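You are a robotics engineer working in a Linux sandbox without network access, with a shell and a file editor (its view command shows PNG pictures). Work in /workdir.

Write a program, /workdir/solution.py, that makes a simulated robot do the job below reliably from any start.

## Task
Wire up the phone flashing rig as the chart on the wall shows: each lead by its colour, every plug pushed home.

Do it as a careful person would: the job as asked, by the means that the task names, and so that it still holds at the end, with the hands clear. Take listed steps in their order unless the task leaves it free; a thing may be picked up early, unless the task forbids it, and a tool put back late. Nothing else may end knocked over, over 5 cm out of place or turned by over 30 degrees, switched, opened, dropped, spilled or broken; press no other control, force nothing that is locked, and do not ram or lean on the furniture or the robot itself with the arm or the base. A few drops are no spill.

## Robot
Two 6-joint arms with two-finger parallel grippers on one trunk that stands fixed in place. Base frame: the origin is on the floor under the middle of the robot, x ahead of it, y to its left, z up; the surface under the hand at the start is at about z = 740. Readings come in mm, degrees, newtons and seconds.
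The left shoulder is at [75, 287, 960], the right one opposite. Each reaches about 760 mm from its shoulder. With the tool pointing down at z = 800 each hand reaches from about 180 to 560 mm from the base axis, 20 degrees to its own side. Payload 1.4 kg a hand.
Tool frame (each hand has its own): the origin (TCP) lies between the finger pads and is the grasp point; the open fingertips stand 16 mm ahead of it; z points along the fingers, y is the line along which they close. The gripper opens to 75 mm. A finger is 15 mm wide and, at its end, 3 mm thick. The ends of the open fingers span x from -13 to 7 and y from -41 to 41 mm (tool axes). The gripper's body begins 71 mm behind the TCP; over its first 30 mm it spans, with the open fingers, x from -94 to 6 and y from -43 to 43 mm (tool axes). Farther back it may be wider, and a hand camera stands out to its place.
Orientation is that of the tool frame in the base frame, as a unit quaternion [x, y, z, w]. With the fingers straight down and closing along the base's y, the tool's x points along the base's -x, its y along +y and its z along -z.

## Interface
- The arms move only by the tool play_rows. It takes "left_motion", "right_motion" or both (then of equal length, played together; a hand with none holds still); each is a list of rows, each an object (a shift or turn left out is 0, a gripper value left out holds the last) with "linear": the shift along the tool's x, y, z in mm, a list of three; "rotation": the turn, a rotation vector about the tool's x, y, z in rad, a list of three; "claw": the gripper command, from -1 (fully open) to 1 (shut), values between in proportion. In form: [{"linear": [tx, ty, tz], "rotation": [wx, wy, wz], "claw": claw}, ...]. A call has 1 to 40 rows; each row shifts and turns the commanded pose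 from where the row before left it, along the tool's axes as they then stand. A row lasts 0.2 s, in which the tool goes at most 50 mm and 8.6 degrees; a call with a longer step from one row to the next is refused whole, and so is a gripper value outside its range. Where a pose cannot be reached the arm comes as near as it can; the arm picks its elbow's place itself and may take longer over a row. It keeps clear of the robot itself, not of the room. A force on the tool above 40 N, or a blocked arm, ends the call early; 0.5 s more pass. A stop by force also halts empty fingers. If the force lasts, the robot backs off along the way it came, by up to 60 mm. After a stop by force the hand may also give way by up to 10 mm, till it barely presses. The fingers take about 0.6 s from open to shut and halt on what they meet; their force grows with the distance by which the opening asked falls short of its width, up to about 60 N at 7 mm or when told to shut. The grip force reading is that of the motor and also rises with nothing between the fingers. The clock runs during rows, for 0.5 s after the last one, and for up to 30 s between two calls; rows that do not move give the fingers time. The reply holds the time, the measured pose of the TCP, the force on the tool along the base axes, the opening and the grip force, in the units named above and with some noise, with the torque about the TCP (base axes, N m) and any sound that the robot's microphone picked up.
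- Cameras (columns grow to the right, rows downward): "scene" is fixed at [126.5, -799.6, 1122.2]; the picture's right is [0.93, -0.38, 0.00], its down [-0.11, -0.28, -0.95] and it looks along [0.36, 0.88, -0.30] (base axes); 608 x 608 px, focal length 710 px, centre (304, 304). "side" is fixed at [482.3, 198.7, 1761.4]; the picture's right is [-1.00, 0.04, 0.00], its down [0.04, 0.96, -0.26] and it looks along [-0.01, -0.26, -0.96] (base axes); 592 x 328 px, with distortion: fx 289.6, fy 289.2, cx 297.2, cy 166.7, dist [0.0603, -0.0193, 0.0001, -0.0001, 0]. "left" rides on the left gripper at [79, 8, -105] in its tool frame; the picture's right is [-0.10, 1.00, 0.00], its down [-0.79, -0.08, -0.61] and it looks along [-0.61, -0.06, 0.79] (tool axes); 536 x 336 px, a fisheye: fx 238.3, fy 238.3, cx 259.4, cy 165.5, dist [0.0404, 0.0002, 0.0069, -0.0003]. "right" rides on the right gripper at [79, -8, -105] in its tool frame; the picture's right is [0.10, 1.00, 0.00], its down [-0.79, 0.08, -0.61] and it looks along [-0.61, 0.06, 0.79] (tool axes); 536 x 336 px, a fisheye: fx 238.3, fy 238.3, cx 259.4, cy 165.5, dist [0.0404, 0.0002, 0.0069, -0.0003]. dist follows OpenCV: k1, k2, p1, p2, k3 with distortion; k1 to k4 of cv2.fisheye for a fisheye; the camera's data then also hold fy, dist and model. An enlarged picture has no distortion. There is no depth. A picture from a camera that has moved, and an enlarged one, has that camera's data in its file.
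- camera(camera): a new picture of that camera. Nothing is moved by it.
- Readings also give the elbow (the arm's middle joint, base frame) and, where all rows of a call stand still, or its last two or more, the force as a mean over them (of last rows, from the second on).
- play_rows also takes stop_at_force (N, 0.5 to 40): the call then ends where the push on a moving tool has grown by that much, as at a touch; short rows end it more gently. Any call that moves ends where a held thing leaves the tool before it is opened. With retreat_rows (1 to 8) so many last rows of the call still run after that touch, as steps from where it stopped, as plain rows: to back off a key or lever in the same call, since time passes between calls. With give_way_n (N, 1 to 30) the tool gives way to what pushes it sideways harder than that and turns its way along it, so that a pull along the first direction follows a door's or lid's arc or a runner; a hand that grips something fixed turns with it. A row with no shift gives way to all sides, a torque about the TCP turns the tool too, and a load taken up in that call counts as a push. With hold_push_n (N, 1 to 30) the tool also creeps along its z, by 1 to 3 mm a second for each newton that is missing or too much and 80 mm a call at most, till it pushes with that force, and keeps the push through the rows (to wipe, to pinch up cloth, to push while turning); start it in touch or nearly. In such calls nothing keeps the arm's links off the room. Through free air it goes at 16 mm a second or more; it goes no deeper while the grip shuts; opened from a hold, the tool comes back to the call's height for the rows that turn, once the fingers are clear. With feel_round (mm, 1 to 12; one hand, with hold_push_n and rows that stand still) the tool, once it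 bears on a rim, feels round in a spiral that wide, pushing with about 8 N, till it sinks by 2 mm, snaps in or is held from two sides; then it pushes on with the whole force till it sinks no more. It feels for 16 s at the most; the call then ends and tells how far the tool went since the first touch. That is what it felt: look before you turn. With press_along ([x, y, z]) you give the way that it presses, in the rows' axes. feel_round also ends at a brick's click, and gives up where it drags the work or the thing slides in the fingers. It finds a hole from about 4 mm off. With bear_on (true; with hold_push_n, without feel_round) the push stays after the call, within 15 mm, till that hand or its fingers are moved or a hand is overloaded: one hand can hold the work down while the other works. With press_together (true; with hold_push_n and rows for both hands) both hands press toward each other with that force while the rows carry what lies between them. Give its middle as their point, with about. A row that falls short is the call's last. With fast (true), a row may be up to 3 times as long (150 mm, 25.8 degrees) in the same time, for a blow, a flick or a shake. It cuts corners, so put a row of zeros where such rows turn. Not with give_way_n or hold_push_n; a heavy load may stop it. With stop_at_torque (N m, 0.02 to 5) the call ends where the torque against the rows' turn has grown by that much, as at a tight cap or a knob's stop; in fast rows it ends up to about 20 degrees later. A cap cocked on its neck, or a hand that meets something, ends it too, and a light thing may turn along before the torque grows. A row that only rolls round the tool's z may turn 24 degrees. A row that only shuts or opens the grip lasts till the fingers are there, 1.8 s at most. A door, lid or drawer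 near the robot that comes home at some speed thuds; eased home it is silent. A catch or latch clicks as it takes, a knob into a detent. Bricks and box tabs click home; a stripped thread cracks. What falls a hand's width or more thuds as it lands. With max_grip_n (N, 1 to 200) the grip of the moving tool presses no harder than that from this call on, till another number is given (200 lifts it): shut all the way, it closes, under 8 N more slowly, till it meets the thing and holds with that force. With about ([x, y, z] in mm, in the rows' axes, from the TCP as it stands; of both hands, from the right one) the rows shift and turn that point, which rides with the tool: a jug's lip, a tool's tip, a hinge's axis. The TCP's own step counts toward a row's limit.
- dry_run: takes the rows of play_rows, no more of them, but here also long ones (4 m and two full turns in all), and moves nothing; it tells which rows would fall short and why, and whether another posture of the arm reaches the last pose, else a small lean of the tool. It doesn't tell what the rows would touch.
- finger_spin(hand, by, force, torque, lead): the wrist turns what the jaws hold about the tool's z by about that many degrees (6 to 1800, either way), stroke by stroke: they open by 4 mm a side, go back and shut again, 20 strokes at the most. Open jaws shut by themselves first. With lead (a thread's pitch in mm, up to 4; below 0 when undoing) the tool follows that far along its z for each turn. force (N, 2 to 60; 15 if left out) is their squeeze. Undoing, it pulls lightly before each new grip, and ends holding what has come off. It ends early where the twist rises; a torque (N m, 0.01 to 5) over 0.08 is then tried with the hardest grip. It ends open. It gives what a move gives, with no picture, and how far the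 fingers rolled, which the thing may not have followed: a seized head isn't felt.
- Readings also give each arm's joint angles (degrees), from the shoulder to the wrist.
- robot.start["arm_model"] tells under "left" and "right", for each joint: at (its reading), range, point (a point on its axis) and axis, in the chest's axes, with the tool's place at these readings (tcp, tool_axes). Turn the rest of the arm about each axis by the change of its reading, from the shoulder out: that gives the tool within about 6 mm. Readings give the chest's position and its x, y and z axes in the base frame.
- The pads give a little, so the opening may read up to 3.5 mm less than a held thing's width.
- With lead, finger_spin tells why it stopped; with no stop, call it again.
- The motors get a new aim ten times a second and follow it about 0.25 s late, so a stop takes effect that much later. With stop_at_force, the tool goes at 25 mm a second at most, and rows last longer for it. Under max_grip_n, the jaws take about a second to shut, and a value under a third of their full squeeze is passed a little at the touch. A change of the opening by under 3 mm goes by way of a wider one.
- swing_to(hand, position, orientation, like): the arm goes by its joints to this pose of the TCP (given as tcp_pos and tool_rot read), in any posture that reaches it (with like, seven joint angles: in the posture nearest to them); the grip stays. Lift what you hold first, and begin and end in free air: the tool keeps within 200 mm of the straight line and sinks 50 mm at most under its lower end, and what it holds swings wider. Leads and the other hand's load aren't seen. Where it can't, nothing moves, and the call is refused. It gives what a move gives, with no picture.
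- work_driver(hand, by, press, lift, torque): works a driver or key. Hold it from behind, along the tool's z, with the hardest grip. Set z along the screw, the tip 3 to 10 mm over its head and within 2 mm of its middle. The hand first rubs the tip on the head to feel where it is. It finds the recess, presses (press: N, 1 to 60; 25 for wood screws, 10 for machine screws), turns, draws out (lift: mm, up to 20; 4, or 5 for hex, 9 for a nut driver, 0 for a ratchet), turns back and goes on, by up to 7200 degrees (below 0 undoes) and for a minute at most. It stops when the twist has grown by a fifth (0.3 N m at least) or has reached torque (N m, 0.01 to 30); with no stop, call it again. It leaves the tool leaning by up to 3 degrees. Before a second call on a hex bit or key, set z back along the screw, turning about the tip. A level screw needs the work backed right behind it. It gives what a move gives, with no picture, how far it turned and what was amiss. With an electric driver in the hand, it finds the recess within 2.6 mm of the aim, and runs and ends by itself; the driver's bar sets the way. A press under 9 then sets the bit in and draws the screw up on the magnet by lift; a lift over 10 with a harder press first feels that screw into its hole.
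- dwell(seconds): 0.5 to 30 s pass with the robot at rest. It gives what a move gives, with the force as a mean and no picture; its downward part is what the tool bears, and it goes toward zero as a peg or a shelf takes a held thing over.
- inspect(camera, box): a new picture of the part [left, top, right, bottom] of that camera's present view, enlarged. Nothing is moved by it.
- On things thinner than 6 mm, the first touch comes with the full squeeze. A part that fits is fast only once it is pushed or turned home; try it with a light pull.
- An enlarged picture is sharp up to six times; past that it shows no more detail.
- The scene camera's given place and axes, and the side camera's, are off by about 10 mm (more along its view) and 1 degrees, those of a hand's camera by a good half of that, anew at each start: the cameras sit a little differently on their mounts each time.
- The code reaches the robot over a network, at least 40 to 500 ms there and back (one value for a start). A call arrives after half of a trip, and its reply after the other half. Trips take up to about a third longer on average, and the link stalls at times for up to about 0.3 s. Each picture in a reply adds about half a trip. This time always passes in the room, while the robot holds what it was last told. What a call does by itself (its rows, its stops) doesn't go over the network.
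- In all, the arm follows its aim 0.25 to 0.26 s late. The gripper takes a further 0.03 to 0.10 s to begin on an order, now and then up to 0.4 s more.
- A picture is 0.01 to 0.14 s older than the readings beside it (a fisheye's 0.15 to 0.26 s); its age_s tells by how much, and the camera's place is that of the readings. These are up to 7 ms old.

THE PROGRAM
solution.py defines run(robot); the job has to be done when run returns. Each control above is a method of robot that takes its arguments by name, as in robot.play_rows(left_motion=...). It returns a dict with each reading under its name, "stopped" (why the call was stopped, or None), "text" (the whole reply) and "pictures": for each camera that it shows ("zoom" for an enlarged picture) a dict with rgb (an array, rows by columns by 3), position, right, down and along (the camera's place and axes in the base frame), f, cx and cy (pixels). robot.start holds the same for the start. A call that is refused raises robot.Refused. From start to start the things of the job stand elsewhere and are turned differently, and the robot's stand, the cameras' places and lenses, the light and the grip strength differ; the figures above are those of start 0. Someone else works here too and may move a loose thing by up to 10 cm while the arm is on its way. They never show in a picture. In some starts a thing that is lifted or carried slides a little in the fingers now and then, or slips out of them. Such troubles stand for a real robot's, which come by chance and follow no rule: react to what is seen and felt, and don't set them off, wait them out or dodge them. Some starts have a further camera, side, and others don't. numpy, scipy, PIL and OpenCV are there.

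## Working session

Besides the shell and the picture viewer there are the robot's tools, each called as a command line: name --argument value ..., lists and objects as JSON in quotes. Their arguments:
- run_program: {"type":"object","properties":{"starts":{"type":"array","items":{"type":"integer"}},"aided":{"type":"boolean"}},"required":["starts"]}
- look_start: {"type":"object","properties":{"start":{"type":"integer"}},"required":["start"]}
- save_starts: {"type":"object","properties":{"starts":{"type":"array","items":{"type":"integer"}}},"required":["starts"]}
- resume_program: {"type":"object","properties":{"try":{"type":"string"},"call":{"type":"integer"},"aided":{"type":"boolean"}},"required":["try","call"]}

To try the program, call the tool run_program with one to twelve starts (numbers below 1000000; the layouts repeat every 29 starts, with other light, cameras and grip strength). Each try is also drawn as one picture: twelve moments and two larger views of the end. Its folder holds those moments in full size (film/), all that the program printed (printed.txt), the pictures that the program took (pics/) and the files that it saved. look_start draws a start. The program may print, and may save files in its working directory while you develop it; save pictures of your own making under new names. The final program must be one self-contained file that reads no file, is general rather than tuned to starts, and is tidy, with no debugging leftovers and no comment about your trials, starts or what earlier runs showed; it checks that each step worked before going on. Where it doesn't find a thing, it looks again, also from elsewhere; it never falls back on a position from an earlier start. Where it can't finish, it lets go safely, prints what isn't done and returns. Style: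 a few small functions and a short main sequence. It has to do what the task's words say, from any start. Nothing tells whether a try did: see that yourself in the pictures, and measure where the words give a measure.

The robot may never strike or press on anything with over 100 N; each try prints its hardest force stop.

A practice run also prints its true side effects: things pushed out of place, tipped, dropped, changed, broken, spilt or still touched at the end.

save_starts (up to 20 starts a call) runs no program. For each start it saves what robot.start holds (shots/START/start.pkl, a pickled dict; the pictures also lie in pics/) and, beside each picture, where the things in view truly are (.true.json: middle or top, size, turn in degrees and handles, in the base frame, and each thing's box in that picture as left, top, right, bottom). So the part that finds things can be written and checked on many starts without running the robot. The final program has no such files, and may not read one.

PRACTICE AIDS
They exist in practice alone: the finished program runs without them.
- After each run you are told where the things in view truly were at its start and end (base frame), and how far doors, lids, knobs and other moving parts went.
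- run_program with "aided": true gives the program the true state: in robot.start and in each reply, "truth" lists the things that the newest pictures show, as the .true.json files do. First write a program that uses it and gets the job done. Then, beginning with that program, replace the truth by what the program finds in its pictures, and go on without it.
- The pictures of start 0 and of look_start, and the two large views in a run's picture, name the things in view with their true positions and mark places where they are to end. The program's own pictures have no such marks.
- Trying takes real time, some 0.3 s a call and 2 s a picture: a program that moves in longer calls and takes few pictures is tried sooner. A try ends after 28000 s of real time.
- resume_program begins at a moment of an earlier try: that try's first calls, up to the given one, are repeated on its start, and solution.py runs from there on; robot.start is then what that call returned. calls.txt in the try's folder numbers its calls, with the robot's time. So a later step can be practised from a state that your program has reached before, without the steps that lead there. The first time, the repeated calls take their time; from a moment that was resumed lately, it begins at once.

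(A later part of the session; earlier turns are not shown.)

```bash
cd /workdir; cat src/e_plug.py src/f_plan.py
```

```text
# ---------------------------------------------------------------- seeing the plugs
# A plug's frame lies in the middle of its body's front: x along the metal tip, y across its width, z up.
Kind = namedtuple('Kind', 'width height length tip bevel')
BARREL, USB_A, USB_C = Kind(11, 11, 28, 10, 3.2), Kind(17, 10, 27, 10, 0.7), Kind(14, 9, 27, 7, 0.7)
LEAD = Kind(4.5, 4.5, 0, 0, 0)
COLOURS = ('red', 'orange', 'white', 'green')


def strength(rgb, colour):
    """How strongly each pixel shows a lead's colour."""
    r, g, b = np.moveaxis(rgb.astype(np.float32), -1, 0)
    amber = np.minimum(r - g, g - b)
    return {'red': r - 2 * g + b, 'orange': 1.2 * amber + np.minimum(0.8 * r, 4 * amber), 'white': np.minimum(r, b),
            'green': 2 * (g - np.maximum(r, b))}[colour].clip(0)


def disc(size):
    return cv2.getStructuringElement(cv2.MORPH_ELLIPSE, (size, size))


def block(near, far, half, low, high):
    return np.array(list(product((near, far), (-half, half), (low, high))), float)


class Plan:
    """The table as a picture shows it, seen from above at 1 px a mm, with a map for each lead's colour."""
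    LEVEL = TABLE + 5

    def __init__(self, picture, solids, middle, half):
        self.corner, self.eye = np.subtract(middle[:2], half), picture.pose[:3, 3]
        x, y = np.meshgrid(*(low + np.arange(2.0 * size) for low, size in zip(self.corner, half)))
        points = np.dstack([x, y, np.full_like(x, self.LEVEL)])
        rgb, clear = picture.sample(points), np.ones(picture.rgb.shape[:2], np.uint8)
        for place, corners in solids:
            inside = apply(place, np.linspace(corners[:, None], corners[None], 5).reshape(-1, 3))
            inside = inside[apply(inverse(picture.pose), inside)[:, 2] > 20]
            if len(inside):
                cv2.fillConvexPoly(clear, cv2.convexHull(np.int32(picture.project(inside))), 0)
        self.seen = (cv2.remap(clear, np.float32(picture.project(points)), None, cv2.INTER_NEAREST) > 0) & (rgb.max(2) > 45)
        wood = np.where(self.seen[..., None], rgb, np.median(rgb[self.seen], axis=0) if self.seen.any() else 0)
        wood = cv2.medianBlur(np.uint8(wood), 45)
        self.maps = {colour: self.seen * np.float32(np.clip(
            2.5 * (strength(rgb, colour) - strength(wood, colour)) / (wood[..., 0] + 10.0) - 0.25, 0, 1)) for colour in COLOURS}
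        self.rgb = rgb

    def plugs(self, colour, kind):
        """Rough poses of the plugs of that colour and about that shape."""
        bridged = cv2.morphologyEx(self.maps[colour], cv2.MORPH_CLOSE, disc(11))
        shade, found = np.pad(np.where(cv2.dilate(self.others(colour), disc(3)) > 0.4, bridged, self.maps[colour]), 50), []
        thick = cv2.morphologyEx(shade, cv2.MORPH_OPEN, disc(9))
        _, _, stats, middles = cv2.connectedComponentsWithStats(np.uint8(thick > 0.35))
        for column, row in np.int32(middles[1:][stats[1:, cv2.CC_STAT_AREA] > 140]):
            window, middle = shade[row - 48:row + 49, column - 48:column + 49], self.corner + (column - 50, row - 50)
            slant = (middle - self.eye[:2]) / (self.eye[2] - self.LEVEL)
            scores = np.array([cv2.matchTemplate(window, stencil(kind, yaw, slant), cv2.TM_CCORR) for yaw in range(0, 360, 6)])
            turn, y, x = np.unravel_index(scores.argmax(), scores.shape)
            if scores.max() > 0.55:
                SCORES.append(round(float(scores.max()), 2))
                place = upright(*middle + (x - 12, y - 12), 6 * turn, TABLE + kind.height / 2)
                found.append(place @ pose((kind.length / 2, 0, 0)))
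        return found

    def others(self, colour):
        return np.max([self.maps[other] for other in COLOURS if other != colour], axis=0)

    def read(self, shade, points):
        return cv2.remap(np.float32(shade), np.float32(points[None, :, :2] - self.corner), None, cv2.INTER_LINEAR)[0]

    def shows(self, plug):
        return self.read(self.seen, around(plug, 25)).all()

    def clutter(self, colour, place, near, far, half):
        """The area in mm2 that the other leads cover of a strip along a place's x."""
        points = apply(place, list(product(np.arange(near, far), np.arange(-half, half), [0])))
        return np.sum(self.read(self.others(colour), points) > 0.5)

    def follow(self, colour, place, steps):
        """Poses along a lead, every 10 mm backward from this one, as far as it shows."""
        for _ in range(steps):
            turns = [place @ pose(turn=(0, 0, turn)) for turn in range(-24, 25, 4)]
            scores = [self.read(self.maps[colour], apply(turn, [(-x, y, 0) for x in range(4, 18) for y in (-1, 0, 1)])).mean()
                      for turn in turns]
            if max(scores) < 0.4:
                return
            place = turns[np.argmax(scores)] @ pose((-10, 0, 0))
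            yield place
SCORES = []


def stencil(kind, yaw, slant):
    """Weights that answer to a plug's body with its lead behind it and none of its colour beside or before it."""
    def shadow(corners):
        points, mask = apply(upright(0, 0, yaw, 0) @ pose((kind.length / 2, 0, 0)), corners), np.zeros((73, 73), np.uint8)
        cv2.fillConvexPoly(mask, cv2.convexHull(np.int32(16 * (points[:, :2] + points[:, 2:] * slant + 36))), 1, shift=4)
        return mask
    body, lead = shadow(body_corners(kind)), shadow(block(-kind.length - 16, -kind.length, 1.5, 0, 0))
    core, spine = cv2.erode(body, np.ones((3, 3))), shadow(block(-60, 0, 2.5, 0, 0))
    ring = cv2.dilate(body, np.ones((11, 11))) > cv2.dilate(body, np.ones((3, 3))) + cv2.dilate(spine, np.ones((5, 5)))
    parts = ((0.1, core), (0.6, core > spine), (0.3, lead > body), (-0.6, ring), (-0.3, shadow(block(8, 18, 4, 0, 0)) > body))
    return np.float32(sum(weight * part / max(part.sum(), 1) for weight, part in parts))


def around(plug, margin):
    return apply(plug, block(-14 - margin, margin - 14, margin, -6, 6))


def body_corners(kind):
    half, top = kind.width / 2, kind.height / 2
    return np.array([(x, side * y, up * z) for x in (-0.3, 0.3 - kind.length) for side in (-1, 1) for up in (-1, 1)
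                     for y, z in ((half, top - kind.bevel), (half - kind.bevel, top))])


def match_outline(picture, colour, kind, place, reach):
    """Points on the rim of the plug's body, the outward ways from them, and the pixels where its colour ends."""
    corners = body_corners(kind)
    pixels = picture.project(apply(place, corners))
    px_per_mm = picture.data['f'] / np.linalg.norm(place[:3, 3] - picture.pose[:3, 3])
    hull, points, normals = cv2.convexHull(np.float32(pixels), returnPoints=False).ravel(), [], []
    for a, b in zip(hull, np.roll(hull, -1)):
        (dx, dy), length = pixels[b] - pixels[a], np.linalg.norm(pixels[b] - pixels[a])
        for part in np.arange(0.7, length / px_per_mm - 0.6, 0.7) * px_per_mm / length:
            points.append(corners[a] + part * (corners[b] - corners[a]))
            normals.append((dy / length, -dx / length))
    points, normals = np.array(points), np.array(normals)
    steps = np.arange(-reach - 0.3, reach + 0.3, 0.05) * px_per_mm
    lines = picture.project(apply(place, points))[:, None] + steps[:, None] * normals[:, None]
    shade = cv2.GaussianBlur(strength(picture.rgb, colour), (0, 0), 1)
    profiles = cv2.remap(shade, np.float32(lines), None, cv2.INTER_LINEAR, borderMode=cv2.BORDER_REPLICATE)
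    drops = cv2.blur(profiles[:, :-12] - profiles[:, 12:], (3, 1))
    sharp = drops.max(1) > 0.3 * np.percentile(drops.max(1), 75) + 4
    ends = lines[np.arange(len(lines)), drops.argmax(1) + 6]
    picture.debug = ends[sharp]
    return points[sharp], normals[sharp], ends[sharp], px_per_mm, len(points)


def fit_plug(pictures, colour, kind, guess, doubts, reaches=(4, 2, 1, 1), slack=0.6):
    """The plug's pose from its outline, and the share of the outline that fits. The doubts are those of the guess.
    Shade and gloss may widen or narrow each outline a little, and each picture may be off by its slack."""
    middle, values = pose((-kind.length / 2, 0, 0)), np.zeros(6 + 4 * len(pictures))

    def placed(values):
        return guess @ middle @ nudge(values) @ inverse(middle)

    def misses(values):
        return np.concatenate([
            (((picture.project(apply(placed(values), points)) - ends) / px_per_mm + own[:2] + own[2:] * normals) * normals).sum(1)
            for picture, (points, normals, ends, px_per_mm, _), own in zip(pictures, matches, values[6:].reshape(-1, 4))]) / 0.25
    for reach in reaches:
        matches = [match_outline(picture, colour, kind, placed(values), reach) for picture in pictures]
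        if any(len(points) < 10 for points, *_ in matches):
            return guess, 0
        values, left = settle(misses, values, np.r_[doubts, [slack, slack, slack / 2, slack / 2] * len(pictures)] / 4, 5)
    return placed(values), np.sum(np.abs(left) < 2) / sum(count for *_, count in matches)


def plug_edges(kind):
    """Short pieces of the edges that show from behind a held plug: its rear face, its front's top, its sleeve's end."""
    half, top, bevel = kind.width / 2, kind.height / 2, kind.bevel
    roof = np.array([(half, top - bevel), (half - bevel, top), (bevel - half, top), (-half, top - bevel)])
    circle = [(np.cos(angle), np.sin(angle)) for angle in np.linspace(0, 2 * np.pi, 9)]
    rims = ((0.5 - kind.length, np.r_[roof, -roof, roof[:1]]), (-0.5, roof), (-kind.length - 11, 2.8 * np.array(circle)))
    pieces = []
    for x, rim in rims:
        for a, b in zip(rim, rim[1:]):
            ends = np.linspace((x, *a), (x, *b), round(np.linalg.norm(b - a) / 3.5) + 1)
            pieces += [np.linspace(c, d, 6)[1:-1] for c, d in zip(ends, ends[1:])]
    return np.array(pieces)


def fit_held(picture, kind, guess):
    """The pose of the plug between the fingers, where it may sit higher or lower and pitched, and how well that fits."""
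    image, pieces = cv2.GaussianBlur(np.log(np.float32(picture.rgb) + 20), (0, 0), 1), plug_edges(kind)
    rear = pose((-kind.length, 0, 0))

    def fitness(place):
        pixels = picture.project(apply(place, pieces))
        along = pixels[:, -1:] - pixels[:, :1]
        across = 3 * along[..., ::-1] * (1, -1) / np.linalg.norm(along, axis=2, keepdims=True)
        sides = [cv2.remap(image, np.float32(pixels + side * across), None, cv2.INTER_LINEAR) for side in (-1, 1)]
        return np.tanh(np.linalg.norm(np.mean(sides[0] - sides[1], axis=1), axis=1) / 0.25).mean()
    best = np.zeros(3)
    for steps in (((-0.5, 0.5), np.arange(-7, 7.1, 0.4), np.arange(-15, 15.1, 1.5)), np.outer((0.3, 0.15, 0.5), np.arange(-2, 3))):
        tries = best + list(product(*steps))
        places = [guess @ rear @ pose((0, y, z), (0, pitch, 0)) @ inverse(rear) for y, z, pitch in tries]
        scores = np.array([fitness(place) for place in places]) - 0.006 * np.abs(tries[:, 2])
        best = tries[scores.argmax()]
    return places[scores.argmax()], scores.max()


# ---------------------------------------------------------------- planning
Socket = namedtuple('Socket', 'label colour kind box y z')
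# The wall chart. A lead's outer socket comes first, so that its loose end is drawn in and not pushed off the table.
CHART = (Socket('meter IN', 'red', BARREL, 'meter', 33, 35.5), Socket('supply DC', 'red', BARREL, 'supply', 37, 35.5),
         Socket('flasher POWER', 'white', USB_C, 'flasher', 35, 35.5), Socket('supply USB', 'white', USB_A, 'supply', -37, 35.5),
         Socket('meter OUT', 'orange', BARREL, 'meter', -33, 35.5), Socket('cradle BATTERY', 'orange', BARREL, 'cradle', 36.7, 25.1),
         Socket('flasher DATA', 'green', USB_A, 'flasher', -35, 35.5), Socket('cradle PHONE', 'green', USB_C, 'cradle', -23.8, 63.3))
Solid = namedtuple('Solid', 'place corners')
STAND = Solid(upright(0, 0, 0), block(-200, 165, 400, 0, 125))
Grasp = namedtuple('Grasp', 'tilt skew lean flipped')


def gripper(gap):
    """Points on the outside of the gripper, its wrist and its camera, in the tool's frame."""
    sections = ((16, -7, 3), (5, -18, 5), (-6, -29, 7), (-28, -51, 16), (-55, -94, 27), (-71, -94, 27))
    fingers = [(x, side * (gap / 2 + thick), z) for z, far, thick in sections for x in np.linspace(6, far, 4) for side in (-1, 1)]
    return np.array(fingers + list(product((6, -44, -94), (-45, 0, 45), (-72, -101, -180)))
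                    + list(product((72, 102), (-22, 0, 22), (-103, -135))))


def clearance(points, solids):
    """How far these points stay from the nearest solid."""
    gaps = []
    for place, corners in solids:
        local = apply(inverse(place), points)
        gaps.append(np.maximum(corners.min(0) - local, local - corners.max(0)).max(1).min())
    return min(gaps)


def hold(kind, grasp):
    """The tool's pose in the frame of a plug that lies on the table: its lower fingertip just reaches the table."""
    tilt, skew, lean, flipped = grasp
    back = 14 + 6 * tilt / 45 * (-1 if flipped else 1)
    rise = (kind.width / 2 + 3) * abs(np.sin(np.radians(lean))) - kind.height / 2
    return aimed((-back, 0, rise), skew + 180 * flipped, tilt, lean) @ pose((-min(6, tilt / 2), 0, -16))


def opening(kind, grasp):
    return kind.width + 9 + 0.4 * abs(grasp.skew)


GRASPS = sorted((Grasp(*values) for values in product((45, 38, 25, 10, 0), (0, 10, -10, 20, -20), (0, 12, -12, 24, -24), (0, 1))
                 if not (values[3] and values[0] > 10)),
                key=lambda grasp: 3 * (45 - grasp.tilt) + abs(grasp.skew) + abs(grasp.lean) ** 2 / 6 + 30 * grasp.flipped)
PLUGGING_GRASPS = [grasp for grasp in GRASPS if grasp.tilt >= 38 and abs(grasp.lean) < 20]


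def partner(socket):
    """The socket for the other end of the same lead."""
    return CHART[CHART.index(socket) ^ 1]


class Rig:
    """What is known of the bench."""

    def __init__(self, hands, boxes):
        self.hands, self.boxes, self.filled, self.hints = hands, boxes, [], {colour: [] for colour in COLOURS}

    def place(self, socket):
        return self.boxes[socket.box] @ pose((0, socket.y, socket.z))

    def solids(self, margin=0):
        boxes = [Solid(self.boxes[name], block(-margin, box.depth + margin, box.width / 2 + margin, 0, box.height + margin))
                 for name, box in BOXES.items()]
        return boxes + [Solid(self.place(socket), block(-45 - margin, 0, 9 + margin, -6 - margin, 6 + margin))
                        for socket in self.filled]

    def pluggers(self, socket):
        """The hands that can put a plug into this socket."""
        goals = [self.place(socket) @ pose((-back, 0, 0)) @ hold(socket.kind, GRASPS[0]) for back in (-10, 70)]
        return [hand for hand in self.hands if hand.margin(*goals) > 10]

    def grasps(self, hands, kind, plug, choices, room=7):
        """The ways in which these hands can take the plug, the best first."""
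        solids = self.solids() + [STAND]
        for grasp in choices:
            goal = plug @ hold(kind, grasp)
            if clearance(apply(goal, gripper(opening(kind, grasp))), solids) > room:
                margins = [hand.margin(goal, shifted(goal, (0, 0, CLEAR - goal[2, 3]))) for hand in hands]
                if max(margins, default=0) > room - 1:
                    yield hands[np.argmax(margins)], grasp

    def call(self, hand):
        """Clear the other hand away for this one."""
        for other in self.hands:
            if other is not hand and other.pose()[1, 3] * other.sign < 380:
                rest(other)
        return hand
```

```bash
cd /workdir; cat src/g_find.py src/h_take.py
```

```text
# ---------------------------------------------------------------- finding a plug on the table
LOOKOUTS = list(product((430, 300), (380, 190, 0, -190, -380)))


def look_down(rig, socket, x, y):
    """Look at the table from above this place, and note the plugs that lie there."""
    goal = aimed((np.clip(x, 270, 440), np.clip(y, -420, 420), 930), 0, 0)
    able = [hand for hand in rig.pluggers(socket) if hand.margin(goal) > 15] or rig.hands
    hand = rig.call(max(able, key=lambda hand: hand.sign * y))
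    hand.travel(goal)
    if hand.reading('finger_gap') < 70:
        hand.grip(75)
    picture = hand.look()
    plan, seen = Plan(picture, rig.solids(6), (400, picture.pose[1, 3]), (220, 220)), {}
    for colour in COLOURS:
        seen[colour] = plan.plugs(colour, BARREL if colour in ('red', 'orange') else USB_C)
        rig.hints[colour] = seen[colour] + [hint for hint in rig.hints[colour] if not plan.shows(hint)
                                            and all(distance(hint, plug) > 50 for plug in seen[colour])]
    log('over', hand, picture, seen)
    return hand, plan, seen[socket.colour]


def flat(plug):
    return upright(plug[0, 3], plug[1, 3], heading(plug), plug[2, 3])


def examine(rig, hand, socket, rough):
    """Look closely at a plug: its pose if it fits the socket, else None."""
    picture = hand.zoom(around(rough, 45))
    plan, fits = Plan(picture, rig.solids(3), rough[:, 3], (70, 70)), []
    kinds = {end.kind for end in (socket, partner(socket)) if end not in rig.filled}
    for kind in kinds:
        for plug in plan.plugs(socket.colour, kind):
            if distance(plug, rough) < 40:
                plug, share = fit_plug([picture], socket.colour, kind, plug, (4, 4, 2, 2, 2, 8), slack=0.6 if len(kinds) == 1 else 0.1)
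                fits.append((share, kind, plug))
    share, kind, plug = max(fits, key=lambda fit: fit[0], default=(0, None, None))
    log('examine', hand, picture, socket, plug)
    note('examine', hand.side, [(round(float(f[0]), 2), f[1].width) for f in fits], None if plug is None else twist(plug))
    return flat(plug) if share > 0.3 and kind == socket.kind else None


def find_plug(rig, socket):
    """A loose plug for the socket and the plan round it: looked for where one was last seen, then all over the table.
    Of two like plugs the socket gets the one on its own side, so that the lead is not wound round the others."""
    own, far = rig.place(socket)[1, 3], rig.place(partner(socket))[1, 3]
    side, choosy = np.sign(own - far), socket.kind == BARREL and partner(socket) not in rig.filled

    def likely(plugs):
        return [plug for plug in sorted(plugs, key=lambda plug: -side * plug[1, 3])
                if not choosy or side * (plug[1, 3] - (own + far) / 2) > -60]
    lookouts, tried = sorted(LOOKOUTS, key=lambda spot: abs(spot[1] - own - 150 * side) - spot[0] / 10), []
    while lookouts:
        hints = [hint for hint in likely(rig.hints[socket.colour]) if all(distance(hint, other) > 30 for other in tried)]
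        tried += hints[:1]
        hand, plan, seen = look_down(rig, socket, *(hints[0][:2, 3] if hints else lookouts.pop(0)))
        for rough in likely(seen):
            plug = examine(rig, hand, socket, rough) if distance(rough, hand.pose(), 2) < 170 else None
            if plug is not None:
                return plug, plan
    raise Trouble('its plug was not found')


# ---------------------------------------------------------------- taking a plug

def squared(held):
    """A plug's pose in the tool's frame once the shutting fingers have centred it and turned it square to them."""
    along, across = held[:3, 0] * (1, 0, 1), (0, np.sign(held[1, 1]), 0)
    along /= np.linalg.norm(along)
    return np.r_[np.c_[along, across, np.cross(along, across), apply(held, (-17, 0, 0)) * (1, 0, 1) + 17 * along], [[0, 0, 0, 1]]]


def holds(hand, kind):
    return -3.6 < hand.reading('finger_gap') - kind.width < 0.5


def crowded(plan, colour, kind, place):
    """Whether another lead lies where the fingers would come down."""
    return plan.clutter(colour, place, -28, -8, kind.width / 2 + 7) > 25


def sight_plug(rig, hand, socket, plug, tool):
    """Come down over the plug, and see from two heights where it lies."""
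    hand.travel(shifted(plug @ tool, (0, 0, 70)), 5)
    high = hand.zoom(around(plug, 40))
    log('high', hand, high, socket, plug)
    seen = Plan(high, rig.solids(), plug[:, 3], (70, 70)).plugs(socket.colour, socket.kind)
    seen = min(seen, key=lambda other: distance(other, plug), default=None)
    if seen is None or np.abs(twist(inverse(plug) @ seen)).max() > 25:
        raise Trouble('the plug no longer shows where it lay')
    found, eye = apply(inverse(plug), [seen[:3, 3], high.pose[:3, 3]])
    guess = plug @ pose(found - (found - eye) * np.clip(found[0], -14, 6) / (found - eye)[0])
    hand.move(shifted(guess @ tool, (0, 0, 24)), 2)
    low = hand.zoom(around(guess, 24))
    log('low', hand, low, socket, guess)
    fitted, share = fit_plug([high, low], socket.colour, socket.kind, guess, (2.5, 6, 5, 3, 3, 4), (5, 3, 2, 1))
    note('found', found, 'guess', twist(guess)[:3], 'fit', twist(fitted), share)
    return flat(fitted) if share > 0.35 else guess


def pinch(hand, kind, goal):
    """Lower the fingertips onto the table, and shut them on what lies there."""
    hand.move(shifted(goal, (0, 0, 14)), 1.2)
    for height in (7, 1, -4):
        hand.move(shifted(goal, (0, 0, height)), tries=1)
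    note('down', twist(inverse(goal) @ hand.pose()), hand.reading('force'))
    log('down', hand, hand.zoom(apply(hand.pose(), block(-30, 30, 30, 10, 10))))
    hand.play([{'claw': 1}, {}, {}])
    note('gap', hand.reading('finger_gap'), kind.width)
    if not holds(hand, kind):
        let_go(hand)
        raise Trouble('the fingers did not shut on it as they should')
    hand.move(shifted(hand.pose(), (0, 0, 40)), tries=1)


def let_go(hand):
    hand.grip(min(75, hand.reading('finger_gap') + 14))
    hand.move(shifted(hand.pose(), (0, 0, 50)), tries=1)


def set_down(hand, goal):
    hand.move(shifted(goal, (0, 0, 30)), 4, tries=3)
    hand.move(shifted(goal, (0, 0, 10)), tries=1)
    hand.move(goal, 3, tries=2)
    let_go(hand)


def free_spots(rig, socket, plug, plan):
    """Bare places on the table from which the plug is easy to take, the nearest first."""
    anchor, hands, steps = rig.place(partner(socket)), rig.pluggers(socket), range(-120, 121, 20)
    for x, y, turn in sorted(product(steps, steps, (0, 25, -25, 50, -50)), key=np.linalg.norm):
        spot = shifted(plug, (x, y, 0)) @ pose(turn=(0, 0, turn))
        if (np.hypot(x, y) > 25 and spot[0, 3] > 260 and plan.shows(spot)
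                and rig.boxes['flasher'][1, 3] - 90 < spot[1, 3] < rig.boxes['meter'][1, 3] + 150
                and (partner(socket) not in rig.filled or distance(spot, anchor) < max(400, distance(plug, anchor)))
                and clearance(around(spot, 20), rig.solids()) > 25 and plan.clutter(socket.colour, spot, -40, 10, 22) < 10
                and any(rig.grasps(hands, socket.kind, spot, PLUGGING_GRASPS[:3], 15))):
            yield spot


def relay(rig, socket, plug, plan, skip):
    """Move an awkwardly lying plug to a free spot, held by its body or its lead. So many holds are skipped."""
    rear = upright(*apply(plug, (-socket.kind.length, 0, 0))[:2], heading(plug), TABLE + LEAD.height / 2)
    places = [(socket.kind, plug)] + [(LEAD, place) for place in plan.follow(socket.colour, rear, 12)]
    spots = list(islice(free_spots(rig, socket, plug, plan), 12))
    for kind, place in places[skip:]:
        if crowded(plan, socket.colour, kind._replace(width=kind.width + 6), place):
            continue
        for (hand, grasp), spot in product(islice(rig.grasps(rig.hands, kind, place, GRASPS, 12), 3), spots):
            start = place @ hold(kind, grasp)
            end = spot @ inverse(plug) @ start
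            if hand.margin(end) > 8 and clearance(apply(end, gripper(30)), rig.solids() + [STAND]) > 12:
                note('relay', hand.side, kind.width, twist(inverse(plug) @ place), grasp, 'to', twist(spot))
                rig.call(hand).grip(opening(kind, grasp) + 6)
                hand.travel(shifted(start, (0, 0, 40)), 4)
                pinch(hand, kind, start)
                set_down(hand, end)
                rig.hints[socket.colour].append(spot)
                return True
    note('no relay', len(places), len(spots))
    return False


def reach_plug(rig, socket, failures):
    """The plug for this socket with a hand and a grasp for it. One that lies awkwardly is moved first."""
    for relays in range(3):
        plug, plan = find_plug(rig, socket)
        way = next(rig.grasps(rig.pluggers(socket), socket.kind, plug, PLUGGING_GRASPS), None)
        awkward = way is None or (not relays and (failures >= 2 or crowded(plan, socket.colour, socket.kind, plug)))
        note('way', way and (way[0].side, tuple(way[1])), 'clutter', plan.clutter(socket.colour, plug, -28, -8, socket.kind.width / 2 + 7))
        if not (awkward and relay(rig, socket, plug, plan, failures % 4 * 2)):
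            break
    if way is None or awkward and relays:
        raise Trouble('its plug lies out of reach')
    return plug, *way
```

```bash
cd /workdir; cat src/i_insert.py src/x_main.py src/y_log.py; cat tools/build.py
```

```text
# ---------------------------------------------------------------- plugging in

def resight(rig, hand, name, reaches):
    """Update a box's pose from a new picture of its panel; tells whether the panel showed."""
    picture = hand.zoom(panel_outline(name, rig.boxes[name], 5))
    place = fit_panel(picture, name, rig.boxes[name], 2, reaches)
    log('panel', hand, picture, name, place)
    note('panel', None if place is None else twist(inverse(rig.boxes[name]) @ place), getattr(picture, 'note', 0))
    if place is not None:
        rig.boxes[name] = place
    return place is not None


def track_box(rig, hand, name):
    """Make sure from a safe height where the box stands, as someone may have moved it."""
    if not resight(rig, hand, name, (12, 4, 2)):
        rough = find_panel(hand.look(), name, level(rig.boxes[name]), 110)
        place = None if rough is None else sight_box(hand, name, level(rough), 36)
        note('refound', None if place is None else twist(inverse(rig.boxes[name]) @ place))
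        if place is not None:
            rig.boxes[name] = level(place)


def check_hold(hand, kind, held):
    """The plug's pose in the tool's frame, as the camera now shows it."""
    if not holds(hand, kind):
        raise Trouble('the plug slipped')
    plug = hand.pose() @ held
    picture = hand.zoom(around(plug, 20))
    seen, score = fit_held(picture, kind, plug)
    change, tip = inverse(plug) @ seen, np.array([kind.tip, 0, 0])
    log('held', hand, picture, tuple(kind), held, change)
    note('held', twist(change), score)
    if score < 0.45:
        return held
    return held @ (change if abs(twist(change)[4]) > 6 else pose(apply(change, tip) - tip))


def bear(hand, way, force):
    """Push along this way with that force, or pull where it is negative; gives how far the hand went, and whether it snapped."""
    start, snapped = hand.pose()[:3, 3], False
    for _ in range(5):
        missing = force + np.dot(hand.reading('force'), way)
        if abs(missing) < 1.2 or (hand.pose()[:3, 3] - start) @ way < -8:
            break
        hand.play([{'linear': (way @ hand.pose()[:3, :3] * np.clip(missing, -12, 12)).tolist()}] * 2 + [{}])
        snapped |= 'snap' in str(hand.reply.get('heard'))
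    note('bear', force, hand.reading('force'), (hand.pose()[:3, 3] - start) @ way, snapped)
    return (hand.pose()[:3, 3] - start) @ way, snapped


def push_home(rig, hand, socket):
    """Feel the plug into the socket that lies before its tip; tells whether it is home and fast."""
    way = rig.place(socket)[:3, 0]
    stopped = hand.play([{}] * 5, hold_push_n=10, feel_round=3, press_along=(way @ hand.pose()[:3, :3]).tolist())
    snapped, sank = 'snap' in str(hand.reply.get('heard')), 'sank' in str(stopped)
    note('felt', hand.reading('force'), hand.reply.get('heard'), str(stopped)[30:70], [line[-20:] for line in hand.reply['text'].splitlines() if 'first touch' in line])
    if not snapped:
        snapped = bear(hand, way, 17)[1]
        bear(hand, way, 0)
    fast = bear(hand, way, -4)[0] > -5
    bear(hand, way, 0)
    return fast and (snapped or sank)


def insert(rig, hand, socket, held):
    """Carry the held plug to its socket and plug it in. It is aimed a little upward, as the wrist gives under the push."""
    def goal(gap):
        return rig.place(socket) @ pose((-gap, 0, 0), (0, -2.5, 0)) @ pose((-socket.kind.tip, 0, 0)) @ inverse(held)

    def state(what):
        note(what, twist(inverse(rig.place(socket)) @ hand.pose() @ held), hand.reading('force'), hand.reading('finger_gap'))
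    inward = (goal(120) - hand.pose())[:2, 3]
    hand.move(shifted(hand.pose(), (*inward * min(1, 60 / np.linalg.norm(inward)), CLEAR - hand.pose()[2, 3])), tries=1)
    state('lifted')
    hand.move(shifted(goal(45), (0, 0, CLEAR - goal(45)[2, 3])), tries=2)
    state('above')
    log('above', hand, hand.look())
    track_box(rig, hand, socket.box)
    hand.travel(goal(40), 4)
    for _ in range(3):
        hand.move(goal(28), 2)
        sighted = resight(rig, hand, socket.box, (8, 3, 1))
        held = check_hold(hand, socket.kind, held)
        if not 32 < np.degrees(np.arcsin(held[2, 0])) < 62:
            raise Trouble('the plug has turned in the fingers')
        hand.move(goal(16), tries=1)
        hand.move(goal(10), 1, tries=2)
        if not (resight(rig, hand, socket.box, (3, 1)) or sighted):
            raise Trouble('the socket cannot be seen')
        checkpoint(rig, hand=hand.side, socket=tuple(socket), held=held)
        for gap in (7, 5, 3, 1.5):
            hand.move(goal(gap), tries=1)
        state('near')
        home = push_home(rig, hand, socket)
        state('after')
        if home:
            hand.grip(socket.kind.width + 12)
            hand.move(shifted(hand.pose(), rig.place(socket)[:3, :3] @ (-15, 0, 50)), tries=1)
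            return
        log('failed', hand, hand.zoom(around(hand.pose() @ held, 25)), socket, held)
    hand.move(goal(28), 5)
    raise Trouble('the plug would not go home')


def connect(rig, socket, failures):
    """Fetch the socket's plug and plug it in; if that fails, lay it back on the table."""
    plug, hand, grasp = reach_plug(rig, socket, failures)
    tool = hold(socket.kind, grasp)
    rig.call(hand).grip(opening(socket.kind, grasp))
    source = sight_plug(rig, hand, socket, plug, tool) @ tool
    pinch(hand, socket.kind, source)
    try:
        insert(rig, hand, socket, squared(inverse(tool)))
    except Trouble as trouble:
        note('trouble in insert', trouble, hand.reading('finger_gap'), hand.reading('force'))
        log('trouble', hand, hand.look())
        if hand.reading('finger_gap') > 1:
            hand.move(shifted(hand.pose(), (-15, 0, 0)), tries=1)
            hand.travel(shifted(source, (0, 0, 40)))
            set_down(hand, source)
        raise
    rig.filled.append(socket)


def seen_seated(rig, socket):
    """The pose of the plug in this socket, in the socket's frame, or None if none shows there."""
    hand = rig.call(rig.pluggers(socket)[0])
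    for yaw in (0, 22, -22):
        view = rig.place(socket) @ aimed((-35, 0, 75), yaw, 35)
        hand.travel(view, 6)
        if hand.reading('finger_gap') < 70:
            hand.grip(75)
        if resight(rig, hand, socket.box, (12, 4, 2, 1)):
            place = rig.place(socket)
            picture = hand.zoom(around(place, 24))
            plug, share = fit_plug([picture], socket.colour, socket.kind, place, (6, 0.5, 0.5, 1, 2, 2), (5, 3, 1, 1), 0.3)
            log('seat', hand, picture, socket, place)
            note('seat', socket.label, twist(inverse(place) @ plug), share)
            if share > 0.35:
                return inverse(place) @ plug
    return None


# ---------------------------------------------------------------- the job

def free_hands(hands):
    """Open both hands and take them clear of the work."""
    for hand in hands:
        for step in (lambda: hand.grip(min(75, hand.reading('finger_gap') + 14)), lambda: rest(hand)):
            try:
                step()
            except Trouble as trouble:
                print(trouble)


def wire(rig):
    """Fill the sockets, look them all over, and do again what is amiss."""
    failures = dict.fromkeys(CHART, 0)
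    for _ in range(3):
        for socket, _ in product(CHART, range(3)):
            if socket not in rig.filled:
                note('=====', socket.label, rig.hands[0].robot.clock()); checkpoint(rig)
                try:
                    connect(rig, socket, failures[socket])
                except Trouble as trouble:
                    note('TROUBLE', trouble)
                    failures[socket] += 1
                    free_hands(rig.hands)
        note('===== check', rig.hands[0].robot.clock()); checkpoint(rig)
        rig.filled = [socket for socket in sorted(rig.filled, key=lambda socket: rig.place(socket)[1, 3]) if seen_seated(rig, socket) is not None]
        if len(rig.filled) == len(CHART):
            return


def run(robot):
    robot = Counted(robot)
    hands, rig = (Hand(robot, 'left'), Hand(robot, 'right')), None
    try:
        rig = Rig(hands, survey(hands))
        wire(rig)
    except (Trouble, robot.Refused, TimeoutError) as trouble:
        print(f'Stopped: {trouble}')
    finally:
        robot.limit = 1e9
        dump(robot, cal=[(h.mount, h.offsets) for h in hands])
    free_hands(hands)
    missing = [f'{socket.colour} lead to {socket.label}' for socket in CHART if rig is None or socket not in rig.filled]
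    print(f'Not done: {", ".join(missing)}.' if missing else 'All four leads are plugged in as the chart shows.')


import time
T0 = time.time()
LOG = []
CALLS = [0]


class Counted:
    def __init__(self, robot):
        self.robot, self.start, self.Refused, self.t, self.limit = robot, robot.start, robot.Refused, 0, 1150

    def clock(self):
        import time
        return f't={self.t} real={time.time() - T0:.0f} cpu={time.process_time():.0f}'

    def __getattr__(self, name):
        def call(**options):
            CALLS[0] += 1
            if self.t > self.limit: raise TimeoutError('dev time limit')
            reply = getattr(self.robot, name)(**options)
            self.t = reply.get('t', self.t)
            if reply.get('stopped') and 'sank' not in reply['stopped']: note('STOP', CALLS[0], reply['stopped'])
            if reply.get('heard') and 'feel_round' not in options: note('HEARD', CALLS[0], reply['heard'])
            return reply
        return call


def log(tag, hand, picture, *more):
    more = tuple(m.label if isinstance(m, Socket) else m for m in more)
    LOG.append(dict(tag=tag, side=hand.side, data=dict(picture.data, rgb=cv2.imencode('.jpg', picture.rgb[..., ::-1], [cv2.IMWRITE_JPEG_QUALITY, 98, cv2.IMWRITE_JPEG_SAMPLING_FACTOR, cv2.IMWRITE_JPEG_SAMPLING_FACTOR_444])[1]), pose=picture.pose, joints=picture.joints, tool=picture.tool, call=CALLS[0], truth=hand.reply.get('truth'),
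                    true=hand.pose(), gap=hand.reading('finger_gap'), more=more, note=getattr(picture, 'note', None), score=getattr(picture, 'score', None)))
    if tag not in ('tips', 'sight', 'panel', 'over'): note(f'[{len(LOG) - 1} {tag}]')


def checkpoint(rig, **more):
    import pickle
    if 'socket' in more: more['socket'] = more['socket'][0]
    pickle.dump(dict(cal=[(h.mount, h.offsets) for h in rig.hands], boxes=rig.boxes,
                     filled=[s.label for s in rig.filled], hints=rig.hints, **more), open(f'cp{CALLS[0]}.pkl', 'wb'))
    note(f'[cp{CALLS[0]}]')


def restore(robot, run, call):
    import pickle
    D = pickle.load(open(f'/workdir/runs/{run}/cp{call}.pkl', 'rb'))
    robot = Counted(robot)
    robot.start, CALLS[0] = pickle.load(open(f'/workdir/runs/{run}/log.pkl', 'rb'))['start'], call
    hands = Hand(robot, 'left'), Hand(robot, 'right')
    reply = robot.dwell(seconds=.5)
    for h, (m, o) in zip(hands, D['cal']):
        h.mount, h.offsets, h.reply = m, o, reply
    rig = Rig(hands, D['boxes'])
    rig.filled, rig.hints = [s for s in CHART if s.label in D['filled']], D['hints']
    if 'socket' in D: D['socket'] = [s for s in CHART if s.label == D['socket']][0]
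    if 'hand' in D: D['hand'] = hands[D['hand'] == 'right']
    return rig, D


def dump(robot, **more):
    import pickle
    pickle.dump(dict(log=LOG, start=robot.start, **more), open('log.pkl', 'wb'))


def note(*what):
    with np.printoptions(precision=1, suppress=True, linewidth=220), open('notes.txt', 'a') as file:
        print(*[round(float(w), 2) if isinstance(w, (float, np.floating)) else w for w in what], file=file, end=' ' if str(what[0])[0] == '[' and len(what) == 1 and isinstance(what[0], str) else '\n')

import sys,glob
parts=sorted(glob.glob('/workdir/src/[a-y]_*.py'))
if len(sys.argv)>1: parts=[p for p in parts if 'main' not in p or '+main' in sys.argv]+[a for a in sys.argv[1:] if a[0]!='+']
s=''.join(open(p).read() for p in parts).replace('@ATLAS@',open('/workdir/src/atlas.txt').read())
open('/workdir/solution.py','w').write(s)
```

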